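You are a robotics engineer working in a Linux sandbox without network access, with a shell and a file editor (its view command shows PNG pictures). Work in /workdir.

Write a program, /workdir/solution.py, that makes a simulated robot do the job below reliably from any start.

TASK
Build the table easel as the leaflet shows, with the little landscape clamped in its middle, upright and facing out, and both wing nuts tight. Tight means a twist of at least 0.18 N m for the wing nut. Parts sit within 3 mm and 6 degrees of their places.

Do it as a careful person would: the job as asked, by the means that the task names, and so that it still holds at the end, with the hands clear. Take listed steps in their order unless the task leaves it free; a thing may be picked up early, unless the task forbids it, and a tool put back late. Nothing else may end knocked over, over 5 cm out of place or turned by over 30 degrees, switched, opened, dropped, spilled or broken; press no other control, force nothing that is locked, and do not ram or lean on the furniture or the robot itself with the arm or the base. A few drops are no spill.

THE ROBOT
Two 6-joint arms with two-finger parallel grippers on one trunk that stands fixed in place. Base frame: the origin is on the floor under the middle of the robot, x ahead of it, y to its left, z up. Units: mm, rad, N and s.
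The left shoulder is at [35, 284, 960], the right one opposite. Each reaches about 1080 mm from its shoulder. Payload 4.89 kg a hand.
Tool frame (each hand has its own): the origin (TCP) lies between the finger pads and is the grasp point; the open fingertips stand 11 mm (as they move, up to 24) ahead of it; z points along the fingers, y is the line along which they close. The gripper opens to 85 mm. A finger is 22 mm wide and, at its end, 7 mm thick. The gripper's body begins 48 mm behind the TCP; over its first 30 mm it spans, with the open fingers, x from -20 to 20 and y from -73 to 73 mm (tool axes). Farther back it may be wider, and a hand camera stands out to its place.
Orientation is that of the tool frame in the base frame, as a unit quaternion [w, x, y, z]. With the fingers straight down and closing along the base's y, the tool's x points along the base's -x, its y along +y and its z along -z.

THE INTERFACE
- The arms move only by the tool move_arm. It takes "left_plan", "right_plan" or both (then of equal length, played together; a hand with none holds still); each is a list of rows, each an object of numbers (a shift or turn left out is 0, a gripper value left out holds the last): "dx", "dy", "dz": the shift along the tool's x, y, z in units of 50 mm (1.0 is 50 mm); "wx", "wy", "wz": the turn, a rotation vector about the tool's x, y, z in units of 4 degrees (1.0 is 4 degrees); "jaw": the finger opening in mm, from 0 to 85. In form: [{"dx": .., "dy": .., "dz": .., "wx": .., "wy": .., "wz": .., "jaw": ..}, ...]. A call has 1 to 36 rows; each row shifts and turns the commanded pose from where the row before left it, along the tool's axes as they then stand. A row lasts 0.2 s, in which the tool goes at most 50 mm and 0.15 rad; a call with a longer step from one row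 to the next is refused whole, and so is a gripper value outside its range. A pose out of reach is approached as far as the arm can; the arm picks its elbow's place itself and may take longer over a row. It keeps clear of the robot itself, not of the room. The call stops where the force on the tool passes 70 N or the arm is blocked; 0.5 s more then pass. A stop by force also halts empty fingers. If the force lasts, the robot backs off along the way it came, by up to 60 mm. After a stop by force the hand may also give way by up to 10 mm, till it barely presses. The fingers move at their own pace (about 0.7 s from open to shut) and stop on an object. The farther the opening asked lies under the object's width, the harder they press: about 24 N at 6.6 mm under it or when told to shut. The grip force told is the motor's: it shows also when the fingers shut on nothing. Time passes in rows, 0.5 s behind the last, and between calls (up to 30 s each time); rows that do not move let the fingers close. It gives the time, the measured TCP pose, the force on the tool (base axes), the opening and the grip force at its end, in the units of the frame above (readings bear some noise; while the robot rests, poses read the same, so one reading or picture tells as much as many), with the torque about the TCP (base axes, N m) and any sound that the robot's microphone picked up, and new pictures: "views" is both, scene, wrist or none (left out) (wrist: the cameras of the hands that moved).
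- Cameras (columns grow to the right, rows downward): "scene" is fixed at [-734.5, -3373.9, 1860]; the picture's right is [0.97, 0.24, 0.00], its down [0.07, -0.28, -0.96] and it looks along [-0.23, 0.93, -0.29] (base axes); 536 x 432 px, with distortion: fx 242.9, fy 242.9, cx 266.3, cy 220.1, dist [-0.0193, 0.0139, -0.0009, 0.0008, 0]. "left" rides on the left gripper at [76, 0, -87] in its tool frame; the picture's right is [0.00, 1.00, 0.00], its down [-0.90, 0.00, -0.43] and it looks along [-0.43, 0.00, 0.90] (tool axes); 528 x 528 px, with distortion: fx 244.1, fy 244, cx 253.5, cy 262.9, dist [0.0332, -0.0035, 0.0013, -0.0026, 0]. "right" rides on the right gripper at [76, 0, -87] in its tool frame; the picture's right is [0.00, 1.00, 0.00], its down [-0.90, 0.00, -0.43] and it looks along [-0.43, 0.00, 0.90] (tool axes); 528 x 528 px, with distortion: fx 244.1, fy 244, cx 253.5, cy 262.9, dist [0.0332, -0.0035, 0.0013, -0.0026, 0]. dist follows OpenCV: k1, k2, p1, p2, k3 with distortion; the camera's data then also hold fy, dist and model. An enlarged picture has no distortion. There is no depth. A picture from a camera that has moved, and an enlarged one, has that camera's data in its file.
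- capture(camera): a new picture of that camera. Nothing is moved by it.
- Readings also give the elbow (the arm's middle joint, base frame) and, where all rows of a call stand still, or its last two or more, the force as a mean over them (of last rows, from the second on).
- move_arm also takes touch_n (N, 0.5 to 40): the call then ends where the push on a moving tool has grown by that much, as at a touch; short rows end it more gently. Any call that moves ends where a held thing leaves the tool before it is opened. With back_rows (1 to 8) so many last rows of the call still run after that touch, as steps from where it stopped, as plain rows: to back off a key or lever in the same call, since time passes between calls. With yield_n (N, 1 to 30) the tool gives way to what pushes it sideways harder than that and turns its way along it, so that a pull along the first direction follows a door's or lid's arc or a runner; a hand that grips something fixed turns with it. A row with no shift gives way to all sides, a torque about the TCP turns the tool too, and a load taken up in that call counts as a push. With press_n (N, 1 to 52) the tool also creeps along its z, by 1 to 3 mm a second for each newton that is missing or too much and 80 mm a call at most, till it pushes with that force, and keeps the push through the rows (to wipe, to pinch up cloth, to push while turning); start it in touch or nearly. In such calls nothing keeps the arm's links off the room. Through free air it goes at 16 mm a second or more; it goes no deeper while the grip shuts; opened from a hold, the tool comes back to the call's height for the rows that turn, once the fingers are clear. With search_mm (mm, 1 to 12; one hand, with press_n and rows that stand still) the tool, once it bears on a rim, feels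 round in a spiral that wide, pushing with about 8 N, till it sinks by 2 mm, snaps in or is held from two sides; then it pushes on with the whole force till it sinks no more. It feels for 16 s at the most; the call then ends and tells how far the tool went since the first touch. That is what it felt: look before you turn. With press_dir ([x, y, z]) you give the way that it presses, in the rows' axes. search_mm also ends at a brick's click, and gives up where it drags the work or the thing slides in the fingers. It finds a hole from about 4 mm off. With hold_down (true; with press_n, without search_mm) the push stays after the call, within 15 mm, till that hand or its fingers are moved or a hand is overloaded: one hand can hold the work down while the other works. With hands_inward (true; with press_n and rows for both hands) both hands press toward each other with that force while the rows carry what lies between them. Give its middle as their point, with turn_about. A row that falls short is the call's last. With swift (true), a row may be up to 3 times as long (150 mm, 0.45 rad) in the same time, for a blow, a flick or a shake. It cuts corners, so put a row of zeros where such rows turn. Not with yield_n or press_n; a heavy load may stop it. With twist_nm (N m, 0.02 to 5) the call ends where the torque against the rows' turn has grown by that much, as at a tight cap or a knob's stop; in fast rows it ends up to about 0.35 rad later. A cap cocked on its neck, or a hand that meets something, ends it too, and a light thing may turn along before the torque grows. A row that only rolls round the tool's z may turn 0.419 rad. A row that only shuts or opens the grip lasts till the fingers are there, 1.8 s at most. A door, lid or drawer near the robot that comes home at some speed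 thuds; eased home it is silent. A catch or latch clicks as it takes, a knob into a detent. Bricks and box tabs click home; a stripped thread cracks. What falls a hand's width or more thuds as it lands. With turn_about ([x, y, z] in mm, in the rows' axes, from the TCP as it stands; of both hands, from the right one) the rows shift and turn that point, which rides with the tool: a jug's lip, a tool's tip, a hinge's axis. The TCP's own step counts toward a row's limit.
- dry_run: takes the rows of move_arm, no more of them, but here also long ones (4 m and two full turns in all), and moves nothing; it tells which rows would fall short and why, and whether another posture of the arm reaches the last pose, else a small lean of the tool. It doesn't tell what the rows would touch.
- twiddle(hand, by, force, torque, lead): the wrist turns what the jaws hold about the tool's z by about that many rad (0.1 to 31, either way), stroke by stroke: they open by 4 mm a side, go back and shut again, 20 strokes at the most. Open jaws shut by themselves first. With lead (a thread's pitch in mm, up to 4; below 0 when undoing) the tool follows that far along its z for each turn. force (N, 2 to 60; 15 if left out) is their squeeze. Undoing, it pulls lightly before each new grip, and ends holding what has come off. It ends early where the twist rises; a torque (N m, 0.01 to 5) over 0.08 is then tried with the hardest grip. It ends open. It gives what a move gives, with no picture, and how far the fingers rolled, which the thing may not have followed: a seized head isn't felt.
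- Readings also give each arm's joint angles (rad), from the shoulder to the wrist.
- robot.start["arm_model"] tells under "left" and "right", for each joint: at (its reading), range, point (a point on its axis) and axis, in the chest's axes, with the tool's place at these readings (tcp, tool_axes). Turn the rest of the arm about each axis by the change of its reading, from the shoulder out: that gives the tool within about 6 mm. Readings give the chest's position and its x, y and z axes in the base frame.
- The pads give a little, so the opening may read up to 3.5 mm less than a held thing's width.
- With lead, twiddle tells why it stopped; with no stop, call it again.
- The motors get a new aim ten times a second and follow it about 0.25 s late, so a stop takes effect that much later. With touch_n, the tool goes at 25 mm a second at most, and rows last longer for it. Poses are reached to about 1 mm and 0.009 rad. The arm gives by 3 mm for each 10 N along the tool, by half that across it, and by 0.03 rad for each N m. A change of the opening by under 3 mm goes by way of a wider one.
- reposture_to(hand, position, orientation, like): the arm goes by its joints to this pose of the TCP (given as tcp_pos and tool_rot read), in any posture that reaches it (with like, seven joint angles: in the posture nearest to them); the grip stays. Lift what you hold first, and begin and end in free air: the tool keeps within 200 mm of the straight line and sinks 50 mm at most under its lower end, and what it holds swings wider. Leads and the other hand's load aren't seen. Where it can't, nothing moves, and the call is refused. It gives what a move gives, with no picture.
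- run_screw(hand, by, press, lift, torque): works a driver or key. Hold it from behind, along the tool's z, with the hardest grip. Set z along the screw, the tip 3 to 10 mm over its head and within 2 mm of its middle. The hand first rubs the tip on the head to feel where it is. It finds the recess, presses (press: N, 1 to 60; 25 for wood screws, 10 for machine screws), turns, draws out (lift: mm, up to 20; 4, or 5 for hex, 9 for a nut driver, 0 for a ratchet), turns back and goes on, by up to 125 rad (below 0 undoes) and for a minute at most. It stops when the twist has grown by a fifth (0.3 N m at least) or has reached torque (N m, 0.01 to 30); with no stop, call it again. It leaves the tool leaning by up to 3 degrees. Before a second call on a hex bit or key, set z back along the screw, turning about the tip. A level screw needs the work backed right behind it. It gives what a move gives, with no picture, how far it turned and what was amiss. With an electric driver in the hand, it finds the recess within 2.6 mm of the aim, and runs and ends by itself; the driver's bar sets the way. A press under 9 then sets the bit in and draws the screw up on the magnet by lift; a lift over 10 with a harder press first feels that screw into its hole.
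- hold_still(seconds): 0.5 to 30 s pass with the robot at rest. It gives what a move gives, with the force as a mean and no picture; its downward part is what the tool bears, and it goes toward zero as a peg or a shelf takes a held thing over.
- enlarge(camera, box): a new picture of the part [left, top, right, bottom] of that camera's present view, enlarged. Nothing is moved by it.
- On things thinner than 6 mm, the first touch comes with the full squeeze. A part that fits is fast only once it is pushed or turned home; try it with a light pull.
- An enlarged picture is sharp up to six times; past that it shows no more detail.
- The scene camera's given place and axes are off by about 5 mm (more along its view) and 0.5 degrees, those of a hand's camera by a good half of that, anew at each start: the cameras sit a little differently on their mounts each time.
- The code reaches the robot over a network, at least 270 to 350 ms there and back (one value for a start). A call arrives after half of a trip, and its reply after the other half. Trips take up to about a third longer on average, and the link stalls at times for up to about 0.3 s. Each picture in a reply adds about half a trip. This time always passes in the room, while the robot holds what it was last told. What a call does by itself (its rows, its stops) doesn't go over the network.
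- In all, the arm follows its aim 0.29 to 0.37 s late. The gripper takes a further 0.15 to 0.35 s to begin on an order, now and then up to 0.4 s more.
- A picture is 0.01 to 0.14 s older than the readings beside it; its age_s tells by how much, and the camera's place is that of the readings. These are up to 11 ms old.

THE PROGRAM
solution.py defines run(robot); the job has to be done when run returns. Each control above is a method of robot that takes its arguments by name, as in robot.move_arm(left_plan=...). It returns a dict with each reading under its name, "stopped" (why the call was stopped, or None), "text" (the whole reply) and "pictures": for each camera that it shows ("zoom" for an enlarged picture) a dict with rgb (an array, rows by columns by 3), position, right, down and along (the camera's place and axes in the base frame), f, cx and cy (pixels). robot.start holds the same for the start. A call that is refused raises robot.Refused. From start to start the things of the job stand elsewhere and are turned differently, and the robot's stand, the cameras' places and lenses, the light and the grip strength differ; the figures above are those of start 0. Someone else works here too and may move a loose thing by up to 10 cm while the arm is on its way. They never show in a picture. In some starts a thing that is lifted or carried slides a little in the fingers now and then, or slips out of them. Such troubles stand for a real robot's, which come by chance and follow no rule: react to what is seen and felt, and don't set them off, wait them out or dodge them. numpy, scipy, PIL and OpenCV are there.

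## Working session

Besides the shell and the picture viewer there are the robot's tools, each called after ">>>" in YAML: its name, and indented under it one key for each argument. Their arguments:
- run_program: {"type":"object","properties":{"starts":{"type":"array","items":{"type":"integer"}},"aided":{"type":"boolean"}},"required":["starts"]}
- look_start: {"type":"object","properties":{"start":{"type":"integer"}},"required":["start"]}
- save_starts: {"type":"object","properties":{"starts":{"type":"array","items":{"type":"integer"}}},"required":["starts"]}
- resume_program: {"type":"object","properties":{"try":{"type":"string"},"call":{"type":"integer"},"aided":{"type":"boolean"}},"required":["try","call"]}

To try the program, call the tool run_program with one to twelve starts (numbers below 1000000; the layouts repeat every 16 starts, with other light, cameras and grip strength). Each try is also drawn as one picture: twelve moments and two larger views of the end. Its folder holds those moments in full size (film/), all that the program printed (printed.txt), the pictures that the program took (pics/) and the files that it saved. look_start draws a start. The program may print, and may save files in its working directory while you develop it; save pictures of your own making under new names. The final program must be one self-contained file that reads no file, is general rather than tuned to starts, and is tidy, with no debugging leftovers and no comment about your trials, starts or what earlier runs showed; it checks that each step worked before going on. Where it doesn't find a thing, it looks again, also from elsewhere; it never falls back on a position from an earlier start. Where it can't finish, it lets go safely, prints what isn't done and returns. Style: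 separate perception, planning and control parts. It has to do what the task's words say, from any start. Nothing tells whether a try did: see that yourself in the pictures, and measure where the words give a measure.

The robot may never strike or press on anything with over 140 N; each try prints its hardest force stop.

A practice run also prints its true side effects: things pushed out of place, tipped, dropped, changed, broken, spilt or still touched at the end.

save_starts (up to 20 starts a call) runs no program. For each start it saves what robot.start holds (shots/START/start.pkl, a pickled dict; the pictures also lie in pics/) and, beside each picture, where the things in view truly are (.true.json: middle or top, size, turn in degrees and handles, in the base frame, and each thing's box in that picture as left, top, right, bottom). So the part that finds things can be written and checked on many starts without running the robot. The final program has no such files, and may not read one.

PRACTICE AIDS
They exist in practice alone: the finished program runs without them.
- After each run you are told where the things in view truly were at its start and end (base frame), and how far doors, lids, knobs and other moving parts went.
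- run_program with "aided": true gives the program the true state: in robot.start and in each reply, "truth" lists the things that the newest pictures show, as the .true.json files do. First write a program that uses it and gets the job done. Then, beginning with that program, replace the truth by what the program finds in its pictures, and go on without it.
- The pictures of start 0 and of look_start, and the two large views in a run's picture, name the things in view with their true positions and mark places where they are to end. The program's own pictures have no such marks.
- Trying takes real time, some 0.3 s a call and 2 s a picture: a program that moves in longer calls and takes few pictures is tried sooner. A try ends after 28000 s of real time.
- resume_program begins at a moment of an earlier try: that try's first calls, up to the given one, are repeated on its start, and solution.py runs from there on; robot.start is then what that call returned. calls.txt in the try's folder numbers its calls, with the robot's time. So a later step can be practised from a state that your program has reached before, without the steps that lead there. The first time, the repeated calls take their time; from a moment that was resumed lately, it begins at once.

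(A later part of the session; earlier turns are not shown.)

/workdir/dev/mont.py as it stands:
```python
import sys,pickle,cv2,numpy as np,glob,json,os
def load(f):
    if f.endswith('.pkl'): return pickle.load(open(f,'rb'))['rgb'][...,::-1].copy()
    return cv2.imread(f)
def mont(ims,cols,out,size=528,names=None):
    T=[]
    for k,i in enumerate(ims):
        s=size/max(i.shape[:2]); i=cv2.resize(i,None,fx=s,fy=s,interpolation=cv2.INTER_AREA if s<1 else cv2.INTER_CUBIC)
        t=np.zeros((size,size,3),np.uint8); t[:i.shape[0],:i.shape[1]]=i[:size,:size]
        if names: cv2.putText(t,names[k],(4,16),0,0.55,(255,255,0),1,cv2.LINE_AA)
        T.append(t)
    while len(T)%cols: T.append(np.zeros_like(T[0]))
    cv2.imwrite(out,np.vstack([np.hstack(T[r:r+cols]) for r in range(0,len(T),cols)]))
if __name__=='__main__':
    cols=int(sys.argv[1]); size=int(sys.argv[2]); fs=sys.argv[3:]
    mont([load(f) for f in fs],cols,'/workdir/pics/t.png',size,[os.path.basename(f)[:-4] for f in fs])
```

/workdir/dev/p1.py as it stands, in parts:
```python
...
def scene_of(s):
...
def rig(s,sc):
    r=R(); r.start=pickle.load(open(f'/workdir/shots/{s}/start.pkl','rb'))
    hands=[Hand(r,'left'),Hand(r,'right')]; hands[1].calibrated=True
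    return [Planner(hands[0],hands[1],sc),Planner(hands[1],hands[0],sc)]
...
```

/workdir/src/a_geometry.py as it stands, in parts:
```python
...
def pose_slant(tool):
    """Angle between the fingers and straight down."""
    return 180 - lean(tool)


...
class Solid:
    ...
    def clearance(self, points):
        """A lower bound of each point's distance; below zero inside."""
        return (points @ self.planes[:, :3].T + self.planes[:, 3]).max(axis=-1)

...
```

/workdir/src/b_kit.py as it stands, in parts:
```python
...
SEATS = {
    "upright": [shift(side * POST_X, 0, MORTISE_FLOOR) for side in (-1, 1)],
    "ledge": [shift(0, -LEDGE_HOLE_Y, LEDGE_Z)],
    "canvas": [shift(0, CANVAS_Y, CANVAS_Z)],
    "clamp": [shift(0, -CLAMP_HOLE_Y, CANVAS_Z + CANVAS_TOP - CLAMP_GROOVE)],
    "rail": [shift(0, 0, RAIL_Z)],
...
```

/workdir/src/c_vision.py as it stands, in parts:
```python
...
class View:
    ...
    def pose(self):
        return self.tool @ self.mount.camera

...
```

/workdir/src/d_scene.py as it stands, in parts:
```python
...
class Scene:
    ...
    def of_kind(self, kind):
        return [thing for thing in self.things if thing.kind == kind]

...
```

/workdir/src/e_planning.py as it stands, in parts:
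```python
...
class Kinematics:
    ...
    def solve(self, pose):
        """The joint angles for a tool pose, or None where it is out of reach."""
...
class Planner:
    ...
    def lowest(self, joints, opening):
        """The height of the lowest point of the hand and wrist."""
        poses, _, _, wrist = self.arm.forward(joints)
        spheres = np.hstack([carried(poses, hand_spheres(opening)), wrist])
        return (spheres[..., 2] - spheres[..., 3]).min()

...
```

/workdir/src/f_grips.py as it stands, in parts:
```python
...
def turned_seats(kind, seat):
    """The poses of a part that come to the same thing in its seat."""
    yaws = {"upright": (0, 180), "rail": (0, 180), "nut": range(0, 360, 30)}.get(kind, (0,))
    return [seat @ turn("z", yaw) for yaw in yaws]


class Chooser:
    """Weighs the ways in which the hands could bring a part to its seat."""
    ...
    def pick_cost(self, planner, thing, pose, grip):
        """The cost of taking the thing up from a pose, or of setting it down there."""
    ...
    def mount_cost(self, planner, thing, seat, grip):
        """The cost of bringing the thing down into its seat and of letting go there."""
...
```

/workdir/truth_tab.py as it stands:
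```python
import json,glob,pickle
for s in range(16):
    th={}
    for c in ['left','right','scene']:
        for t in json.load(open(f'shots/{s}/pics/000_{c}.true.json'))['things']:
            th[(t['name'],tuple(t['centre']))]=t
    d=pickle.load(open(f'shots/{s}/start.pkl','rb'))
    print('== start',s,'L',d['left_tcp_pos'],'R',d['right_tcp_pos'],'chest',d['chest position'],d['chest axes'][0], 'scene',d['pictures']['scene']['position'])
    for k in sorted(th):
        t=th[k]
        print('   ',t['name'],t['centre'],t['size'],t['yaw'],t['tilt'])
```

```bash
cd /workdir; cat src/e_planning.py
```

```text
# ======================================================================================
# Planning, part 1: the arms' kinematics, clearances and routes.
# ======================================================================================

POINTING_DOWN = np.diag([1.0, -1.0, -1.0, 1.0])


def chain(a, b, count, radius):
    """Spheres (x, y, z, radius) from a to b, for one pair of points or a batch of them."""
    a, b = np.asarray(a, float), np.asarray(b, float)
    centres = np.stack([a + (b - a) * k for k in np.linspace(0, 1, count)], axis=-2)
    return np.concatenate([centres, np.full(centres.shape[:-1] + (1,), float(radius))], axis=-1)


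@functools.lru_cache(maxsize=64)
def hand_spheres(opening):
    """The gripper and its camera as spheres in the tool frame."""
    tip, pad = fingertip_reach(opening), opening / 2
    spheres = [chain((0, 0, -120), (0, 0, -180), 4, 41), chain((0, -20, -67), (0, 20, -67), 3, 21),
               chain((0, -20, -90), (0, 20, -90), 3, 26), chain((-46, 0, -95), (-46, 0, -110), 2, 17),
               chain((82, 0, -100), (82, 0, -100), 1, 22), chain((45, 0, -117), (62, 0, -109), 2, 11)]
    for side in (-1, 1):
        spheres.append(chain((-7.5, side * (pad + 3.5), tip - 3.7), (7.5, side * (pad + 3.5), tip - 3.7), 4, 3.7))
        for x in (-1, 1):
            spheres += [chain((5 * x, side * (pad + 7), tip - 15), (5 * x, side * (pad + 7), tip - 35), 3, 7),
                        chain((6 * x, side * (pad + 23), tip - 47), (6 * x, side * 58, tip - 98), 5, 10),
                        chain((11 * x, side * (pad + 9), tip - 45), (11 * x, side * 15, -75), 3, 9)]
    return np.vstack(spheres)


@functools.lru_cache(maxsize=None)
def shape_spheres(shape):
    """Points all over a part, as spheres of no size."""
    points = np.vstack([shape.corners, shape.points])
    _, picked = np.unique(np.rint(points / 14), axis=0, return_index=True)
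    return np.c_[points[picked], np.zeros(len(picked))]


def carried(poses, spheres):
    """Spheres given in a moving frame, at each of its poses."""
    centres = np.einsum("nij,kj->nki", poses[:, :3, :3], spheres[:, :3]) + poses[:, None, :3, 3]
    return np.concatenate([centres, np.broadcast_to(spheres[:, 3:], centres.shape[:2] + (1,))], axis=2)


def sphere_gaps(a, b):
    """For each step, the least gap between two sets of spheres."""
    distance = np.linalg.norm(a[:, :, None, :3] - b[:, None, :, :3], axis=3)
    return (distance - a[:, :, None, 3] - b[:, None, :, 3]).min(axis=(1, 2))


class Kinematics:
    """One six-joint arm, in the posture with its elbow up and its wrist outward."""

    def __init__(self, model, chest):
        points, axes = np.array(model["point"]) + chest, np.array(model["axis"])
        across = axes[1]
        self.foot, self.side = points[0], np.sign(axes[0][2])
        self.upper = np.linalg.norm(np.cross(points[3] - points[1], across))
        self.fore = np.linalg.norm(np.cross(points[4] - points[3], across))
        self.offset = abs((points[5] - points[0]) @ across)
        self.link = abs((points[6] - points[5]) @ axes[5])
        self.hand = abs((np.array(model["tcp"]) + chest - points[5]) @ axes[6])
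        self.limits = np.delete(np.array(model["range"]), 2, axis=0) + (0.04, -0.04)
        self.limits[2, 0] = 0.22
        self.limits[4] = 0.35, math.pi - 0.35

    def forward(self, joints):
        """Tool poses and the spheres of the links, for a batch of joint angles."""
        q = np.atleast_2d(joints).T[:, :, None]
        out = np.hstack([np.cos(q[0]), np.sin(self.side * q[0]), 0 * q[0]])
        inward = self.side * np.cross(UP, out)
        elbow = self.foot + self.upper * (np.sin(q[1]) * out + np.cos(q[1]) * UP)
        start = elbow + self.fore * (np.sin(q[1] + q[2]) * out + np.cos(q[1] + q[2]) * UP)
        pitch = q[1] + q[2] - q[3]
        link = np.cos(pitch) * out - np.sin(pitch) * UP
        z = -(np.cos(pitch) * UP + np.sin(pitch) * out) * np.sin(q[4]) + inward * np.cos(q[4])
        x = -link * np.cos(q[5]) - np.cross(z, link) * np.sin(self.side * q[5])
        second = start + self.offset * inward
        third = second + self.link * link
        poses = np.tile(np.eye(4), (len(z), 1, 1))
        poses[:, :3] = np.stack([x, np.cross(z, x), z, third + self.hand * z], axis=2)
        foot = self.foot + 0 * out
        trunk = np.hstack([chain(foot - 130 * UP, foot, 3, 68),
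                           chain(foot + 138 * inward, elbow + 138 * inward, 7, 60),
                           chain(elbow, elbow + 70 * inward, 2, 62)])
        wrist = np.hstack([chain(start - 15 * inward, second, 4, 46), chain(second - 20 * link, third, 4, 46),
                           chain(third - 20 * z, third + 35 * z, 2, 45)])
        return poses, trunk, chain(elbow, start, 9, 46), wrist

    def tool(self, joints):
        return self.forward(joints)[0][0]

    def solve(self, pose):
        """The joint angles for a tool pose, or None where it is out of reach."""
        x, z = pose[:3, 0], pose[:3, 2]
        third = pose[:3, 3] - self.hand * z - self.foot
        radius = math.hypot(third[0], third[1])
        if radius < self.offset + 25:
            return None
        bearing = math.atan2(third[1], third[0]) - self.side * math.asin(self.offset / radius)
        out = np.array([math.cos(bearing), math.sin(bearing), 0.0])
        swing = math.acos(np.clip(self.side * (out[0] * z[1] - out[1] * z[0]), -1, 1))
        pitch = math.atan2(-z @ out, -z[2])
        link = math.cos(pitch) * out - math.sin(pitch) * UP
        ahead, high = (third - self.link * link) @ out, (third - self.link * link)[2]
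        bend = (ahead ** 2 + high ** 2 - self.upper ** 2 - self.fore ** 2) / (2 * self.upper * self.fore)
        if abs(bend) > 1:
            return None
        elbow = math.acos(bend)
        shoulder = math.atan2(ahead, high) - math.atan2(self.fore * math.sin(elbow), self.upper + self.fore * bend)
        roll = self.side * math.atan2(pose[:3, 1] @ link, -x @ link)
        joints = np.array([self.side * bearing, shoulder, elbow, shoulder + elbow - pitch, swing, roll])
        return joints if ((joints >= self.limits[:, 0]) & (joints <= self.limits[:, 1])).all() else None

    def line(self, a, b, step=12.0):
        """Joint angles along a straight move of the tool, or None where the arm cannot follow it."""
        joints = [self.solve(pose) for pose in between(a, b, step, 4.0)]
        if any(q is None for q in joints) or np.abs(np.diff(joints, axis=0)).max() > 0.5:
            return None
        return np.array(joints)


def between(a, b, step, angle):
    """Poses from a to b, both included, at most a step (mm) and an angle (degrees) apart."""
    twist = pose_twist(inv(a) @ b)
    count = max(1, math.ceil(np.linalg.norm(twist[:3]) / step), math.ceil(np.linalg.norm(twist[3:]) / DEG / angle))
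    return [a @ twist_pose(twist * k / count) for k in range(count + 1)]


class Planner:
    """Clearances and routes for one arm, among the things of the scene and the other arm."""

    STAND = Solid(box_corners((-140, 160), (-530, 530), (745, 797)))
    MAST = chain((-40, 0, 820), (-40, 0, 1560), 12, 60)
    MARGIN = 22.0

    def __init__(self, hand, other, scene):
        self.hand, self.other, self.scene = hand, other, scene
        self.arm = hand.arm

    def clearance(self, joints, opening, load=None, ignore=(), other_aside=False):
        """The least gap at each set of joint angles. The load is a (shape, pose in the hand) pair."""
        poses, trunk, forearm, wrist = self.arm.forward(joints)
        hand = carried(poses, hand_spheres(opening))
        if load is not None:
            hand = np.hstack([hand, carried(poses @ load[1], shape_spheres(load[0]))])
        moving = np.hstack([hand, wrist, forearm])
        gaps = [self.scene.gaps(moving, ignore).min(axis=1),
                (self.STAND.clearance(moving[..., :3]) - moving[..., 3]).min(axis=1),
                sphere_gaps(np.hstack([moving, trunk[:, 3:]]), self.MAST[None]),
                sphere_gaps(hand, np.hstack([trunk, forearm[:, :-1]])),
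                sphere_gaps(wrist, trunk) + self.MARGIN]
        if not other_aside:
            gaps.append(sphere_gaps(np.hstack([moving, trunk]), self.other.spheres()[None]) - 25)
        return np.min(gaps, axis=0)

    def lowest(self, joints, opening):
        """The height of the lowest point of the hand and wrist."""
        poses, _, _, wrist = self.arm.forward(joints)
        spheres = np.hstack([carried(poses, hand_spheres(opening)), wrist])
        return (spheres[..., 2] - spheres[..., 3]).min()

    def lifted(self, pose, height):
        """Joint angles from a pose straight up, and inward too where the reach demands it."""
        inward = unit((self.arm.foot - pose[:3, 3]) * (1, 1, 0))
        for share in (0.0, 0.3, 0.7):
            joints = self.arm.line(pose, shift(*(height * (UP + share * inward))) @ pose)
            if joints is not None:
                return joints
        return None

    def route(self, goal, opening, load=None, ignore=()):
        """Joint angles along a clear way from where the arm is to a tool pose, or None."""
        heights = (0, 50, 110, 180, 260, 350)
        starts = [self.lifted(self.hand.tool, h) if h else self.hand.joints[None] for h in heights]
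        ends = [self.lifted(goal, h) for h in heights]
        for i, j in sorted(itertools.product(range(len(heights)), repeat=2), key=sum):
            if starts[i] is None or ends[j] is None:
                continue
            a, b = starts[i][-1], ends[j][-1]
            count = 2 + int(np.abs((b - a) * (1, 1, 0.6, 0.5, 0.4, 0.2)).max() / 0.02)
            joints = np.vstack([starts[i][:-1], np.linspace(a, b, count), ends[j][-2::-1]])
            if self.passable(joints, opening, load, ignore):
                return joints
        return None

    def passable(self, joints, opening, load, ignore):
        """Whether a route keeps the margin, but for its ends, where it must not close in."""
        gaps = self.clearance(joints, opening, load, ignore)
        points = self.arm.forward(joints)[0][:, :3, 3]
        needed = np.full(len(gaps), self.MARGIN)
        for end in (0, -1):
            away = np.linalg.norm(points - points[end], axis=1)
            needed = np.minimum(needed, gaps[end] - 2.0 + 0.12 * np.maximum(away - 60, 0))
        return bool((gaps >= needed).all())

    def view_pose(self, target, bearing, slant, distance):
        """A tool pose whose camera sees the target from this bearing, slanted from the vertical."""
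        frame = turn("z", bearing) @ POINTING_DOWN @ turn("y", -max(0.0, slant - 20))
        way = apply(turn("z", bearing) @ turn("y", slant), UP)
        return shift(*(target + distance * way - apply(frame, self.hand.mount.camera[:3, 3]))) @ frame

    def view_poses(self, target, distances, slants, bearings=range(0, 360, 30)):
        """The clear ones of these view poses, as (tool pose, joint angles)."""
        poses = [self.view_pose(target, *spot) for spot in itertools.product(bearings, slants, distances)]
        solved = [(pose, q) for pose, q in ((pose, self.arm.solve(pose)) for pose in poses) if q is not None]
        if not solved:
            return []
        gaps = self.clearance([q for _, q in solved], 85.0, other_aside=True)
        return [pair for pair, gap in zip(solved, gaps) if gap > self.MARGIN]

    def travel(self, joints):
        """A measure of how far the arm has to move to these joint angles."""
        return float(np.abs(joints - self.hand.joints) @ (1, 1, 0.6, 0.5, 0.5, 0.3))

    def park_pose(self, work):
        """A folded pose, turned away from the work."""
        best, widest = None, -1.0
        for outward in (0, 15, 30, 45, 60, 75):
            pose = self.arm.tool([-outward * DEG, -0.35, 1.85, 1.5, math.pi / 2, 0.0])
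            distance = min(np.linalg.norm((pose[:3, 3] - work)[:2]), 600.0)
            if distance > widest + 1:
                best, widest = pose, distance
        return best
```

```bash
cd /workdir; cat src/f_grips.py src/g_control.py
```

```text
# ======================================================================================
# Planning, part 2: grips, and which hand takes a part where.
# ======================================================================================

Grip = collections.namedtuple("Grip", "pose width opening cost mounts")
Carry = collections.namedtuple("Carry", "cost planner grip goal seat")

STANDOFF = 45.0    # how far back along its fingers a hand stands before and after a grip
LIFT = 40.0        # how far a part is lifted straight up before it is carried

# How high over its seat each part must be to be clear of the easel, and how far in front it is brought down.
ENTRY = {"upright": BASE_TOP - MORTISE_FLOOR, "ledge": STUD_Z - LEDGE_Z, "canvas": LEDGE_TOP - GROOVE_FLOOR,
         "clamp": STUD_Z - SEATS["clamp"][0][2, 3], "rail": STUD_Z - RAIL_Z, "nut": STUD_Z - RAIL_Z - RAIL_TOP}
IN_FRONT = {"canvas": 28.0}


def grips_from_above(frame, width, plays, offsets, tilts, cost=0.0, best_tilt=0, flips=(0, 180), mounts=True):
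    """Grips that close along the frame's y, with the fingertips down to the frame's origin."""
    grips = []
    for flip, tilt, offset, play in itertools.product(flips, tilts, offsets, plays):
        height = 6 * math.cos(tilt * DEG) + 10 * abs(math.sin(tilt * DEG))
        pose = (frame @ shift(offset, 0, height) @ turn("z", flip) @ POINTING_DOWN @ turn("y", tilt)
                @ shift(z=6 - fingertip_reach(width)))
        price = cost + abs(tilt - best_tilt) / 12 + abs(offset) / 15 + (plays[0] - play) / 10
        grips.append(Grip(pose, width, width + play, price, mounts and (mounts != "straight" or tilt == 0)))
    return grips


def upright_grips():
    """Slanted grips on a lying upright, with the camera toward its foot."""
    grips = []
    for side in (0, 180):
        frame = turn("z", side) @ shift(0, -5, 112) @ turn("x", -90) @ turn("z", 90)
        grips += grips_from_above(frame, 20, (16, 8), (0, -30, 20), (45, 35, 25), best_tilt=40, flips=(0,))
    return grips


GRIPS = {
    "upright": upright_grips(),
    "ledge": grips_from_above(shift(0, sum(LIP) / 2, GROOVE_FLOOR + 2), LIP[1] - LIP[0], (5.5,), (0,), (0,))
    + grips_from_above(shift(z=5), 53, (14, 8), (0, -25, 25), (0, -20, 20, -40, 40), mounts=False),
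    "canvas": grips_from_above(shift(z=CANVAS_TOP - 26), 16, (16,), (0, -20, 20, -40, 40), (0, -15, 15, -30, 30, -45, 45)),
    "clamp": grips_from_above(shift(z=5), 53, (14, 8), (0, -12, 12), (0, -12, 12, -30, 30)),
    "rail": grips_from_above(shift(z=2), 24, (16, 8), (0, -12, 12), (0, -15, 15, -30, 30)),
    "nut": grips_from_above(shift(z=1.8), HUB, (14, 8), (0,), (0, -12, 12, -25, 25), mounts="straight")
    + grips_from_above(shift(z=7) @ turn("z", 90), WINGSPAN, (14,), (0,), (0, -12, 12, -25, 25), 2.0, mounts=False),
}


def hover_pose(kind, seat):
    return raised(seat, ENTRY[kind] + 6)


def staging_pose(kind, seat):
    return hover_pose(kind, seat) @ shift(y=-IN_FRONT.get(kind, 0.0))


def turned_seats(kind, seat):
    """The poses of a part that come to the same thing in its seat."""
    yaws = {"upright": (0, 180), "rail": (0, 180), "nut": range(0, 360, 30)}.get(kind, (0,))
    return [seat @ turn("z", yaw) for yaw in yaws]


class Chooser:
    """Weighs the ways in which the hands could bring a part to its seat."""

    def __init__(self, scene, planners):
        self.scene, self.planners = scene, planners

    def path_cost(self, planner, poses, opening, ignore, load=None):
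        """The cost of straight moves through these tool poses: less for more room and an easier posture."""
        paths = [planner.arm.line(a, b, 9.0) for a, b in zip(poses, poses[1:])]
        if any(path is None for path in paths):
            return math.inf
        joints = np.vstack(paths)
        room = planner.clearance(joints, opening, load, ignore + ["table"], other_aside=True).min()
        if room < 2.0 or planner.lowest(joints, opening) < self.scene.table - 0.5:
            return math.inf
        slack = np.minimum(joints - planner.arm.limits[:, 0], planner.arm.limits[:, 1] - joints).min()
        return 4 * ramp(room, 14.0, 2.0) ** 2 + 3 * ramp(slack, 0.25, 0.0)

    def pick_cost(self, planner, thing, pose, grip):
        """The cost of taking the thing up from a pose, or of setting it down there."""
        tool = pose @ grip.pose
        if planner.arm.solve(tool) is None or pose_slant(tool) > 62 or abs(tool[2, 1]) > 0.1:
            return math.inf
        ignore = [thing, self.scene.holder] if thing is self.scene.canvas else [thing]
        cost = self.path_cost(planner, [tool @ shift(z=-STANDOFF), tool], grip.opening, ignore)
        if cost < math.inf:
            cost += self.path_cost(planner, [tool, raised(tool, LIFT)], grip.width, ignore) / 3
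        return cost + grip.cost

    def mount_cost(self, planner, thing, seat, grip):
        """The cost of bringing the thing down into its seat and of letting go there."""
        tool = seat @ grip.pose
        joints = planner.arm.solve(tool)
        if not grip.mounts or joints is None:
            return math.inf
        poses = [pose @ grip.pose for pose in (staging_pose(thing.kind, seat), hover_pose(thing.kind, seat), seat)]
        cost = self.path_cost(planner, poses, grip.width, [thing])
        if thing.kind == "nut" and cost < math.inf:
            stroke = [tool @ turn("z", angle) for angle in (0, 100, 200)]
            cost += self.path_cost(planner, stroke, 60.0, [thing] + self.scene.of_kind("upright")
                                   + self.scene.of_kind("rail"))
        elif cost < math.inf:
            cost += self.path_cost(planner, [tool, tool @ shift(z=-STANDOFF)], grip.opening, [thing]) / 2
        return cost

    def hand_cost(self, planner):
        return 0.0 if planner.hand.calibrated else 3.0

    def mountings(self, thing, seat):
        """For each hand and grip that can mount the thing, its cheapest way."""
        ways = []
        for planner, grip in itertools.product(self.planners, GRIPS[thing.kind]):
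            cost, goal = min(((self.mount_cost(planner, thing, goal, grip), goal)
                              for goal in turned_seats(thing.kind, seat)), key=first)
            if cost < math.inf:
                ways.append(Carry(cost + self.hand_cost(planner), planner, grip, goal, seat))
        return ways

    def best_pick(self, thing, pose, ways):
        """The cheapest of these ways for a thing at a pose, or None."""
        best = None
        for way in sorted(ways, key=lambda way: way.cost + way.grip.cost):
            if best and way.cost + way.grip.cost >= best.cost:
                break
            cost = way.cost + self.pick_cost(way.planner, thing, pose, way.grip)
            if cost < (best.cost if best else math.inf):
                best = way._replace(cost=cost)
        return best

    def free_places(self, thing, spots):
        """Poses at these spots of the table, turned in several ways, that leave room around the thing."""
        points = shape_spheres(thing.shape)
        places = [shift(*spot[:2], self.scene.table) @ turn("z", yaw) @ self.scene.rest_of(thing)
                  for spot in spots for yaw in range(0, 360, 30)]
        rooms = self.scene.gaps(carried(np.array(places), points), [thing, "table"]).min(axis=1)
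        return [place for place, room in zip(places, rooms) if room > 15 and self.scene.supports(thing, place)]

    def relay(self, thing, ways, spots):
        """A move of the thing to a free place on the table from where it can be mounted, or None."""
        picks = [Carry(self.pick_cost(planner, thing, thing.pose, grip) + self.hand_cost(planner), planner, grip, None, None)
                 for planner, grip in itertools.product(self.planners, GRIPS[thing.kind])]
        picks = sorted((pick for pick in picks if pick.cost < math.inf), key=first)[:8]
        best = None
        for place in self.free_places(thing, spots) if picks else ():
            onward = self.best_pick(thing, place, ways)
            if onward and (best is None or onward.cost + picks[0].cost < best.cost):
                way = self.best_pick(thing, place, [pick._replace(cost=pick.cost - pick.grip.cost) for pick in picks])
                if way and (best is None or way.cost + onward.cost < best.cost):
                    best = way._replace(cost=way.cost + onward.cost, goal=place)
        return best

    def choose(self, thing, seat):
        """The next carry of a thing: into its seat if a hand can do that, else to a better place. Or None."""
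        ways = self.mountings(thing, seat)
        direct = self.best_pick(thing, thing.pose, ways)
        if ways and (direct is None or direct.cost > min(way.cost + way.grip.cost for way in ways) + 8):
            relay = self.relay(thing, ways, self.scene.spots())
            if relay and (direct is None or relay.cost + 4 < direct.cost):
                return relay
        return direct


# ======================================================================================
# Control, part 1: one hand's moves, grip and camera.
# ======================================================================================

class Trouble(Exception):
    """A step did not work out."""


class Hand:
    """One arm with its gripper and camera, and its latest readings."""

    def __init__(self, robot, side):
        self.robot, self.side = robot, side
        start = robot.start
        model = start["arm_model"][side]
        self.arm = Kinematics(model, np.array(start["chest position"]))
        self.take_readings(start)
        self.aim = self.tool
        self.jaw = min(self.opening, 85.0)
        self.mount = Mount(pose_from_axes(model["tool_axes"], self.tool[:3, 3]), start["pictures"][side])
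        self.calibrated = False

    def take_readings(self, reply):
        def reading(name):
            return np.array(reply[f"{self.side}_{name}"], float)

        w, x, y, z = reading("tool_rot")
        self.tool = shift(*reading("tcp_pos"))
        self.tool[:3, :3] = Rotation.from_quat([x, y, z, w]).as_matrix()
        self.joints = np.delete(reading("joint angles"), 2)
        self.opening = float(reading("finger_gap"))
        self.force = reading("mean force" if f"{self.side}_mean force" in reply else "ft_force")
        self.torque = reading("ft_torque")
        self.stopped = reply["stopped"]

    def spheres(self):
        poses, *links = self.arm.forward(self.joints)
        return np.vstack([link[0] for link in links] + [carried(poses, hand_spheres(self.opening))[0]])

    def follow(self, poses, jaw=None, **options):
        """Take the tool through the poses, one row each. Returns whether it got to the end."""
        for first in range(0, len(poses), 36):
            rows = []
            for pose in poses[first:first + 36]:
                step = pose_twist(inv(self.aim) @ pose) / np.repeat([50, 4 * DEG], 3)
                rows.append(dict(zip(("dx", "dy", "dz", "wx", "wy", "wz"), step.round(6).tolist())))
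                self.aim = pose
            if jaw is not None:
                rows[0]["jaw"] = self.jaw = float(jaw)
                jaw = None
            self.take_readings(self.robot.move_arm(**{f"{self.side}_plan": rows}, **options))
            if self.stopped:
                self.aim = self.tool
                return False
        return True

    def line(self, goal, step=30.0, angle=6.0, **options):
        """A straight move, by at most a step (mm) and an angle (degrees) in each row."""
        return self.follow(between(self.aim, goal, step, angle)[1:], **options)

    def travel(self, joints, step, jaw=None):
        """Follow a route of joint angles, starting and ending softly."""
        poses = self.arm.forward(joints)[0]
        steps = np.array([gap_between(a, b) for a, b in zip(poses, poses[1:])]) / (step, step / 6)
        rows = np.r_[0, np.cumsum(steps.max(axis=1) + 1e-6)]
        count = math.ceil(rows[-1]) + 2
        pace = np.minimum(1.0, np.minimum(np.arange(count) + 1, count - np.arange(count)) / 2.0)
        marks = np.cumsum(pace) / pace.sum() * rows[-1]
        even = np.stack([np.interp(marks, rows, angles) for angles in joints.T], axis=1)
        self.aim = self.tool
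        return self.follow(list(self.arm.forward(even)[0]), jaw)

    def settle(self, goal, within=0.4, angle=0.25, point=(0, 0, 0)):
        """Correct the joints' play until a point of the tool (in its frame) stands at the goal."""
        for attempt in range(7):
            miss = apply(goal, point) - apply(self.tool, point)
            error = inv(self.tool) @ goal
            if np.linalg.norm(miss * (1, 1, 0.4)) < within and gap_between(self.tool, goal)[1] < angle:
                break
            gain = 1.0 if attempt == 0 else 0.65
            self.line(self.aim @ twist_pose(gain * pose_twist(error)))
        self.aim = goal

    def grip(self, opening):
        self.follow([self.aim], jaw=opening)
        return self.opening

    def rest(self, seconds=0.6):
        """Stand still and take the mean force."""
        self.take_readings(self.robot.hold_still(seconds=seconds))
        return self.force

    def picture(self):
        return View(self.robot.capture(camera=self.side)["pictures"][self.side], self.mount, self.opening)

    def close_up(self, points, border=8.0):
        """An enlarged picture that holds these points (base frame), with a border (mm) around them."""
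        local = apply(inv(self.tool @ self.mount.camera), points)
        pixels = project(self.mount.lens, local)
        size = np.array(self.mount.lens["rgb"].shape[1::-1]) - 1.0
        border *= self.mount.lens["f"] / max(np.median(local[:, 2]), 50.0)
        low, high = np.clip(pixels.min(axis=0) - border, 0, size), np.clip(pixels.max(axis=0) + border, 0, size)
        half = np.clip((high - low).max(), size.min() / 5, size.min()) / 2
        middle = np.clip((low + high) / 2, half, size - half)
        box = np.rint(np.r_[middle - half, middle + half]).astype(int).tolist()
        return View(self.robot.enlarge(camera=self.side, box=box)["pictures"]["zoom"], self.mount, self.opening)
```

```bash
cd /workdir; cat dev/lib.py dev/p1.py dev/e5.py; python3 truth_tab.py | head -60
```

```text
import sys, glob, json, pickle, time
sys.path.insert(0,'/workdir/dev')
from mont import mont
for f in sorted(glob.glob('/workdir/src/*.py')): exec(compile(open(f).read(),f,'exec'))
np.set_printoptions(precision=2,suppress=True,linewidth=160)
def truth_of(s):
    th={}
    for c in ['left','right','scene']:
        for t in json.load(open(f'/workdir/shots/{s%16}/pics/000_{c}.true.json'))['things']: th[(t['name'],tuple(t['centre']))]=t
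    return list(th.values())
def draw(shape,pose,view,blockers=(),im=None):
    im=np.asarray(view.lens['rgb'])[...,::-1].copy() if im is None else im
    e=Edges(shape,pose,view,blockers)
    if len(e.points)==0: return im
    o,s=e.match(1.5)
    for p,oo,ss in zip(e.pixels,o,s):
        cv2.circle(im,tuple(np.rint(p*16).astype(int)),14,(0,255,0) if abs(oo)<1.8 and ss>.2 else (0,0,255),-1,cv2.LINE_AA,4)
    return im
def load_survey(s):
    d=pickle.load(open(f'/workdir/data/s{s}.pkl','rb')); st=d['start']; side=d['main']
    m=Mount(pose_from_axes(st['arm_model'][side]['tool_axes'],st[side+'_tcp_pos']),st['pictures'][side])
    return d,m,[View(p,m,85) for p in d['wide']],[View(p,m,85) for p in d['zoom']]
exec(open('/workdir/dev/lib.py').read())
NAMES={'base':'easel base','upright':'easel upright','ledge':'dark easel ledge','canvas':'little landscape','clamp':'pale easel clamp','rail':'head rail','nut':'wing nut','leaflet':'leaflet'}
cal=pickle.load(open('/workdir/data/cal.pkl','rb'))
import os
def scene_of(s):
    f=f'/workdir/data/scene{s}.pkl'
    sc=Scene(1000)
    if not os.path.exists(f):
        d,m,w,z=load_survey(s); m.correction=cal[s][0]; base=cal[s][1]; m.table_colour=table_colour(w,base[:3,3],720)
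        sc.table=base[2,3]; sc.base.pose=base
        lost=sc.find([t for t in sc.things if t.kind!='holder'],w,base[:3,3],520); sc.map_clutter(w)
        print('lost',[t.kind for t in lost],'leaflet',sc.leaflet.pose[:3,3],heading(sc.leaflet.pose),'canvas',heading(sc.canvas.pose))
        pickle.dump((sc.table,[t.pose for t in sc.things],sc.clutter),open(f,'wb'))
    sc.table,poses,sc.clutter=pickle.load(open(f,'rb'))
    for t,p in zip(sc.things,poses): t.pose=p
    sc.mark_ground(); return sc
class R: pass
def rig(s,sc):
    r=R(); r.start=pickle.load(open(f'/workdir/shots/{s}/start.pkl','rb'))
    hands=[Hand(r,'left'),Hand(r,'right')]; hands[1].calibrated=True
    return [Planner(hands[0],hands[1],sc),Planner(hands[1],hands[0],sc)]
if __name__=='__main__':
  for s in map(int,sys.argv[1:]):
    for flip in (0,180):
        sc=scene_of(s); pl=rig(s,sc); ch=Chooser(sc,pl); t0=time.time()
        base=sc.base.pose
        if (base[:3,1]@sc.leaflet.pose[:3,1]<0): base=base@turn('z',180)
        base=base@turn('z',flip)
        print(s,flip,end=': ')
        for kind in ('upright','ledge','canvas','clamp','rail','nut'):
            for th,seat in zip(sc.of_kind(kind),SEATS[kind]):
                for k in range(3):
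                    c=ch.choose(th,base@seat)
                    if c is None: print(kind[:3].upper(),'NONE',end=' | '); break
                    tool=th.pose@c.grip.pose
                    print(kind[:3],c.planner.hand.side[0],'%.1f'%c.cost,'t%.0f'%pose_slant(tool),'RELAY' if c.seat is None else '',end='| ')
                    c.planner.hand.calibrated=True
                    th.pose=c.goal
                    if c.seat is not None: break
                th.pose=base@seat; th.seat=seat
        print(round(time.time()-t0))
import pickle
class Scene0:
    floor=1000.
    def gaps(self,s,ignore=()): return s[...,2]-s[...,3]-self.floor
def run(robot):
    hands={s:Hand(robot,s) for s in ('left','right')}
    sc=Scene0(); pl={'left':Planner(hands['left'],hands['right'],sc),'right':Planner(hands['right'],hands['left'],sc)}
    centre=np.mean([h.tool[:3,3] for h in hands.values()],axis=0); centre[2]=720
    main=min(hands,key=lambda s:np.linalg.norm(hands[s].arm.foot-centre)); oth='left' if main=='right' else 'right'
    out=dict(start={k:v for k,v in robot.start.items()},main=main,wide=[],zoom=[],tools=[])
    def go(s,pose):
        r=pl[s].route(pose,85)
        if r is None: print('no route',np.round(pose[:3,3])); return False
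        ok=hands[s].travel(r,40); print(s,np.round(pose[:3,3]),'err',np.round(gap_between(pose,hands[s].tool),2),hands[s].stopped); return ok
    go(oth,pl[oth].park_pose(centre))
    H=hands[main]; P=pl[main]
    todo=[0,90,180,270]
    while todo:
        opts=[]
        for b in todo:
            for rad in (300,220,140):
                t=centre+apply(turn('z',b),[rad,0,0])
                c=P.view_poses(t,[470],[20],[b+180,b+160,b+200])
                if c: opts.append((P.travel(c[0][1]),b,c[0][0])); break
        if not opts: print('left out',todo); break
        _,b,pose=min(opts,key=lambda o:o[0]); todo.remove(b)
        if go(main,pose): v=H.picture(); out['wide'].append(v.lens); out['tools'].append(H.tool); print('   tool by picture',np.round(pose_twist(inv(H.tool)@v.tool)*[1,1,1,57,57,57],2))
    b=[t for t in robot.start['truth'] if t['name']=='easel base'][0]
    base=shift(*b['centre'][:2],720)@turn('z',b['yaw'])
    c=P.view_poses(base[:3,3]+[0,0,30],[400,480,560],[10,35,52])
    chosen=[min(c,key=lambda o:P.travel(o[1]))]
    while len(chosen)<5: chosen.append(max(c,key=lambda o:min(gap_between(o[0],k[0])[1]+1.5*math.degrees(math.acos(min(1,o[0][:3,2]@k[0][:3,2])))-0.05*np.linalg.norm(o[0][:3,3]-base[:3,3]) for k in chosen)))
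    while chosen:
        k=min(range(len(chosen)),key=lambda i:P.travel(chosen[i][1])); pose=chosen.pop(k)[0]
        if go(main,pose):
            v=H.picture(); out['wide'].append(v.lens); out['tools'].append(H.tool); print('   tool by picture',np.round(pose_twist(inv(H.tool)@v.tool)*[1,1,1,57,57,57],2))
            out['zoom'].append(H.close_up(apply(base,SHAPES['base'].corners),15).lens)
    out['truth']=robot.capture(camera='scene')['truth']
    pickle.dump(out,open('survey.pkl','wb'))
    try: print(open('/workdir/dev/e5.py').read()[:20])
    except Exception as e: print('cannot read',e)
== start 0 L [623.3, 181.3, 1069.0] R [617.3, -355.3, 1003.4] chest [-0.1, 0.2, 960.1] [1.0, 0.0, 0.0] scene [ -734.5 -3373.9  1860. ]
    brass thumb nut [829.0, -349.0, 735.0] [26.0, 26.0, 15.0] -45.0 0
    brass thumb nut [866.0, -387.0, 735.0] [26.0, 26.0, 15.0] -45.0 0
    dark easel ledge [562.0, -71.0, 735.0] [200.0, 53.0, 30.0] -30.0 0
    easel base [694.0, 40.0, 741.0] [208.0, 180.0, 42.0] -40.0 0
    easel upright [448.0, 138.0, 727.0] [32.0, 14.0, 267.0] -44.0 90
    easel upright [537.0, 112.0, 727.0] [32.0, 14.0, 267.0] -49.0 90
    fibre washer [903.0, -424.0, 739.0] [24.0, 24.0, 4.0] -45.0 0
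    fibre washer [938.0, -459.0, 739.0] [24.0, 24.0, 4.0] -45.0 0
    fittings board [885.0, -406.0, 728.0] [200.0, 56.0, 17.0] -45.0 0
    head rail [703.0, -225.0, 727.0] [150.0, 24.0, 14.0] -51.0 0
    leaflet [886.0, 231.0, 853.0] [420.0, 193.0, 265.0] -47.0 0
    little landscape [897.0, -72.0, 791.0] [180.0, 16.0, 130.0] -56.0 0
    orange oil study [965.0, -348.0, 776.0] [150.0, 4.0, 100.0] -45.0 2
    pale easel clamp [802.0, -156.0, 732.0] [150.0, 53.0, 24.0] -43.0 0
    wing nut [898.0, -264.0, 729.0] [39.0, 15.0, 19.0] 57.0 0
    wing nut [902.0, -197.0, 729.0] [39.0, 15.0, 19.0] 46.0 0
== start 1 L [532.8, 173.9, 1031.8] R [534.7, -274.7, 1063.8] chest [-0.1, 0.2, 960.1] [1.0, 0.0, 0.0] scene [ 1442.6 -2025.5  2182.9]
    brass thumb nut [829.0, -349.0, 735.0] [26.0, 26.0, 15.0] -45.0 0
    dark easel ledge [562.0, -115.0, 735.0] [200.0, 53.0, 30.0] -48.0 0
    easel base [667.0, 28.0, 741.0] [208.0, 180.0, 42.0] -50.0 0
    easel upright [504.0, 182.0, 727.0] [32.0, 14.0, 267.0] -41.0 90
    easel upright [522.0, 99.0, 727.0] [32.0, 14.0, 267.0] -44.0 90
    head rail [748.0, -216.0, 727.0] [150.0, 24.0, 14.0] -44.0 0
    leaflet [896.0, 240.0, 853.0] [420.0, 193.0, 265.0] -39.0 0
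    little landscape [864.0, -86.0, 791.0] [180.0, 16.0, 130.0] -42.0 0
    pale easel clamp [847.0, -192.0, 732.0] [150.0, 53.0, 24.0] -47.0 0
    wing nut [694.0, -272.0, 729.0] [39.0, 15.0, 19.0] 174.0 0
    wing nut [827.0, 74.0, 729.0] [39.0, 15.0, 19.0] 33.0 0
== start 2 L [470.1, -63.4, 972.0] R [208.1, -914.6, 1076.8] chest [-0.0, 0.2, 960.2] [1.0, 0.0, 0.0] scene [-2457.  -2043.8  2259.3]
    brass thumb nut [289.0, -886.0, 735.0] [26.0, 26.0, 15.0] -90.0 0
    brass thumb nut [289.0, -833.0, 735.0] [26.0, 26.0, 15.0] -90.0 0
    dark easel ledge [338.0, -489.0, 735.0] [200.0, 53.0, 30.0] -96.0 0
    easel base [497.0, -467.0, 741.0] [208.0, 180.0, 42.0] -89.0 0
    easel upright [374.0, -327.0, 727.0] [32.0, 14.0, 267.0] -89.0 90
    easel upright [409.0, -229.0, 727.0] [32.0, 14.0, 267.0] -85.0 90
    fibre washer [289.0, -988.0, 739.0] [24.0, 24.0, 4.0] -90.0 0
    fibre washer [289.0, -938.0, 739.0] [24.0, 24.0, 4.0] -90.0 0
    fittings board [289.0, -913.0, 728.0] [200.0, 56.0, 17.0] -90.0 0
    green oil study [422.0, -928.0, 776.0] [150.0, 4.0, 100.0] -90.0 2
    head rail [304.0, -670.0, 727.0] [150.0, 24.0, 14.0] 158.0 0
    little landscape [541.0, -680.0, 791.0] [180.0, 16.0, 130.0] -86.0 0
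    orange oil study [386.0, -928.0, 776.0] [150.0, 4.0, 100.0] -90.0 2
    pale easel clamp [424.0, -675.0, 732.0] [150.0, 53.0, 24.0] -90.0 0
    wing nut [294.0, -754.0, 729.0] [39.0, 15.0, 19.0] 170.0 0
    wing nut [471.0, -790.0, 729.0] [39.0, 15.0, 19.0] -48.0 0
== start 3 L [472.3, -43.1, 990.2] R [207.4, -916.4, 1049.0] chest [0.2, 0.0, 960.0] [1.0, -0.0002, 0.0] scene [-2210.1 -2268.   2015.3]
    brass thumb nut [289.0, -936.0, 735.0] [26.0, 26.0, 15.0] -90.0 0
    brass thumb nut [289.0, -883.0, 735.0] [26.0, 26.0, 15.0] -90.0 0
    dark easel ledge [341.0, -492.0, 735.0] [200.0, 53.0, 30.0] -100.0 0
    easel base [541.0, -512.0, 741.0] [208.0, 180.0, 42.0] 94.0 0
    easel upright [364.0, -264.0, 727.0] [32.0, 14.0, 267.0] -87.0 90
    easel upright [406.0, -341.0, 727.0] [32.0, 14.0, 267.0] -90.0 90
    fibre washer [289.0, -1038.0, 739.0] [24.0, 24.0, 4.0] -90.0 0
    fibre washer [289.0, -988.0, 739.0] [24.0, 24.0, 4.0] -90.0 0
    fittings board [289.0, -963.0, 728.0] [200.0, 56.0, 17.0] -90.0 0
    green oil study [422.0, -978.0, 776.0] [150.0, 4.0, 100.0] -90.0 2
    head rail [311.0, -695.0, 727.0] [150.0, 24.0, 14.0] 86.0 0
    little landscape [547.0, -777.0, 791.0] [180.0, 16.0, 130.0] -72.0 0
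    orange oil study [386.0, -978.0, 776.0] [150.0, 4.0, 100.0] -90.0 2Traceback (most recent call last):
  File "/workdir/truth_tab.py", line 11, in <module>
    print('   ',t['name'],t['centre'],t['size'],t['yaw'],t['tilt'])
    ~~~~~^^^^^^^^^^^^^^^^^^^^^^^^^^^^^^^^^^^^^^^^^^^^^^^^^^^^^^^^^^
BrokenPipeError: [Errno 32] Broken pipe
```

View /workdir/start0/pics/000_right.png

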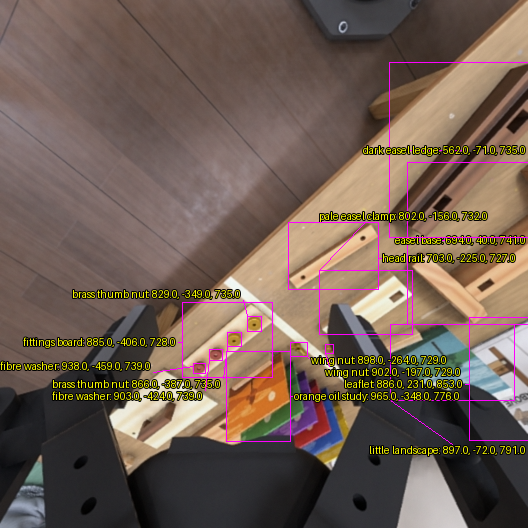

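View /workdir/start0/pics/000_left.png

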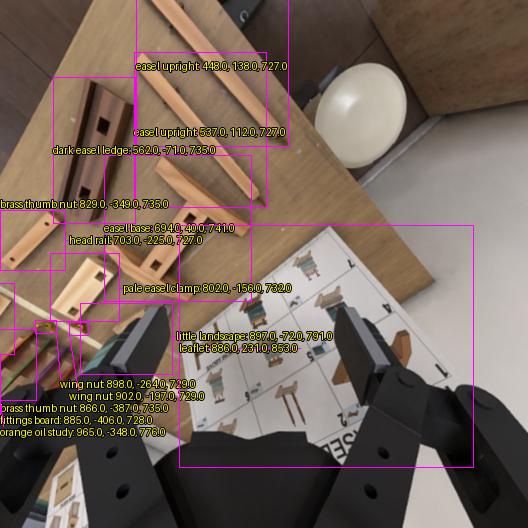

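```bash
cd /workdir; ls runs pics data; python3 - <<'E'
import json,glob
for s in range(16):
    th={}
    for c in ['left','right','scene']:
        for t in json.load(open(f'/workdir/shots/{s}/pics/000_{c}.true.json'))['things']: th[(t['name'],tuple(t['centre']))]=t
    sh={'easel base':'B','easel upright':'U','dark easel ledge':'L','little landscape':'C','pale easel clamp':'K','head rail':'R','wing nut':'N','leaflet':'F'}
    print(s,' '.join(f"{sh[t['name']]}({t['centre'][0]:.0f},{t['centre'][1]:.0f},{t['yaw']:.0f})" for t in sorted(th.values(),key=lambda t:t['name']) if t['name'] in sh))
E
```

```text
data:
cal.pkl
s0.pkl
s1.pkl
s10.pkl
s11.pkl
s12.pkl
s13.pkl
s2.pkl
s3.pkl
s4.pkl
s5.pkl
s6.pkl
s7.pkl
s8.pkl
s9.pkl
scene0.pkl
scene1.pkl
scene10.pkl
scene11.pkl
scene12.pkl
scene13.pkl
scene2.pkl
scene3.pkl
scene4.pkl
scene5.pkl
scene6.pkl
scene7.pkl
scene8.pkl
scene9.pkl

pics:
all_left.png
all_right.png
t.png
t0.png
t2.png
t7.png

runs:
002_start1
003_start0
004_start0
005_start0
006_start0
007_start1
007_start2
008_start0
008_start10
008_start11
008_start12
008_start13
008_start3
008_start4
008_start5
008_start6
008_start7
008_start8
008_start9
0 L(562,-71,-30) B(694,40,-40) U(537,112,-49) U(448,138,-44) R(703,-225,-51) F(886,231,-47) C(897,-72,-56) K(802,-156,-43) N(898,-264,57) N(902,-197,46)
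1 L(562,-115,-48) B(667,28,-50) U(522,99,-44) U(504,182,-41) R(748,-216,-44) F(896,240,-39) C(864,-86,-42) K(847,-192,-47) N(827,74,33) N(694,-272,174)
2 L(338,-489,-96) B(497,-467,-89) U(374,-327,-89) U(409,-229,-85) R(304,-670,158) C(541,-680,-86) K(424,-675,-90) N(294,-754,170) N(471,-790,-48)
3 L(341,-492,-100) B(541,-512,94) U(406,-341,-90) U(364,-264,-87) R(311,-695,86) C(547,-777,-72) K(437,-741,-93) N(248,-798,80) N(371,-705,122)
4 L(643,-38,-44) B(745,93,-142) U(511,83,-46) U(499,175,-43) R(761,-217,-47) F(868,288,-45) C(899,-91,-32) K(845,-157,-51) N(912,-10,118) N(685,-292,22)
5 L(573,-97,-56) B(696,44,-41) U(503,71,-42) U(509,207,-40) R(765,-248,-59) F(912,263,-47) C(920,-102,-56) K(813,-145,-50) N(885,-262,-13) N(751,-329,-16)
6 L(570,-55,-52) B(700,43,-49) U(522,101,-47) U(511,196,-50) R(719,-233,144) C(909,-76,-26) K(791,-173,-44) N(563,-169,2) N(867,-304,-24)
7 L(469,-66,-45) B(684,38,-51) U(552,127,-45) U(523,215,-51) R(695,-171,-141) C(910,-63,-44) K(857,-172,-61) N(555,-13,-41) N(775,-228,-28)
8 L(325,-508,108) B(524,-506,-91) U(448,-367,-90) U(481,-297,-99) R(377,-763,-99) C(578,-719,-89) K(474,-724,87) N(316,-820,18) N(302,-720,124)
9 L(545,-105,-42) B(682,34,31) U(520,90,-42) U(493,146,-44) R(780,-218,-47) F(874,175,-45) C(934,-92,-40) K(860,-176,126) N(719,-320,-54) N(652,-208,111)
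10 L(555,-95,140) B(691,38,-36) U(544,121,-46) U(544,223,-41) R(777,-249,-65) F(904,210,-42) C(930,-62,-38) K(812,-142,-45) N(835,-65,-88) N(656,-247,67)
11 L(245,-440,-88) B(449,-446,-88) U(401,-296,-89) U(460,-232,-89) R(317,-714,-104) C(596,-621,-80) K(458,-716,-76) N(319,-595,161) N(231,-733,144)
12 L(589,-88,-40) B(687,57,-41) U(544,123,-44) U(553,218,-46) R(762,-221,-42) F(914,223,-47) C(955,-35,-48) K(867,-150,-48) N(734,-307,-133) N(845,-39,-38)
13 L(582,-123,-41) B(707,46,32) U(560,125,-43) U(445,139,-46) R(745,-244,-49) F(875,243,-40) C(942,-66,-33) K(825,-163,-46) N(704,-284,-158) N(750,-368,-27)
14 L(262,-606,-90) B(425,-508,104) U(370,-347,-90) U(315,-295,-91) R(548,-734,98) C(484,-735,-90) K(365,-787,-116) N(188,-663,102) N(183,-767,-65)
15 L(283,-529,-69) B(476,-500,-90) U(415,-353,-88) U(402,-277,-87) R(237,-752,79) C(568,-762,-81) K(457,-715,-116) N(335,-742,-59) N(426,-839,-103)
```

```bash
cd /workdir; export OMP_NUM_THREADS=1; cat > dev/p2.py <<'E'
import sys; sys.argv=sys.argv[:1]
exec(open('/workdir/dev/p1.py').read())
sc=scene_of(0); pl=rig(0,sc); ch=Chooser(sc,pl)
base=sc.base.pose
for kind in ('upright','ledge','canvas','clamp','rail'):
    for th,seat in zip(sc.of_kind(kind),SEATS[kind]): th.pose=base@seat; th.seat=seat
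n=sc.of_kind('nut')[0]; P=pl[1]
for g in GRIPS['nut'][:10]:
    tool=n.pose@g.pose
    j=P.arm.solve(tool)
    print(g.opening,round(pose_slant(tool)),j is not None and P.lowest(j[None],g.opening)-sc.table, ch.pick_cost(P,n,n.pose,g),g.mounts)
g=[g for g in GRIPS['nut'] if g.mounts][0]
for goal in turned_seats('nut',base@SEATS['nut'][0]):
    tool=goal@g.pose; j=P.arm.solve(tool)
    print(j, j is not None and P.clearance(j[None],15,None,[n,'table'],True), ch.mount_cost(P,n,goal,g))
E
python3 dev/p2.py
```

```text
29.0 0 2.496390498150163 inf True
23.0 0 2.097796639715284 inf True
29.0 12 2.9200980446991025 inf False
23.0 12 2.5302144184038298 inf False
29.0 12 2.920098044698989 inf False
23.0 12 2.530214418403716 inf False
29.0 25 False inf False
23.0 25 False inf False
29.0 25 3.141028597679565 7.393094105937678 False
23.0 25 2.779779879915054 7.991517811362249 False
[ 0.52  0.68  0.98  1.67  1.57 -1.93] [1.8] inf
[ 0.52  0.68  0.98  1.67  1.57 -2.45] [1.8] inf
[ 0.52  0.68  0.98  1.67  1.57 -2.98] [1.8] inf
[0.52 0.68 0.98 1.67 1.57 2.78] [1.8] inf
[0.52 0.68 0.98 1.67 1.57 2.26] [1.8] inf
[0.52 0.68 0.98 1.67 1.57 1.74] [1.8] inf
[0.52 0.68 0.98 1.67 1.57 1.21] [1.8] inf
[0.52 0.68 0.98 1.67 1.57 0.69] [1.8] inf
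[0.52 0.68 0.98 1.67 1.57 0.16] [1.8] inf
[ 0.52  0.68  0.98  1.67  1.57 -0.36] [1.8] inf
[ 0.52  0.68  0.98  1.67  1.57 -0.88] [1.8] inf
[ 0.52  0.68  0.98  1.67  1.57 -1.41] [1.8] inf
```

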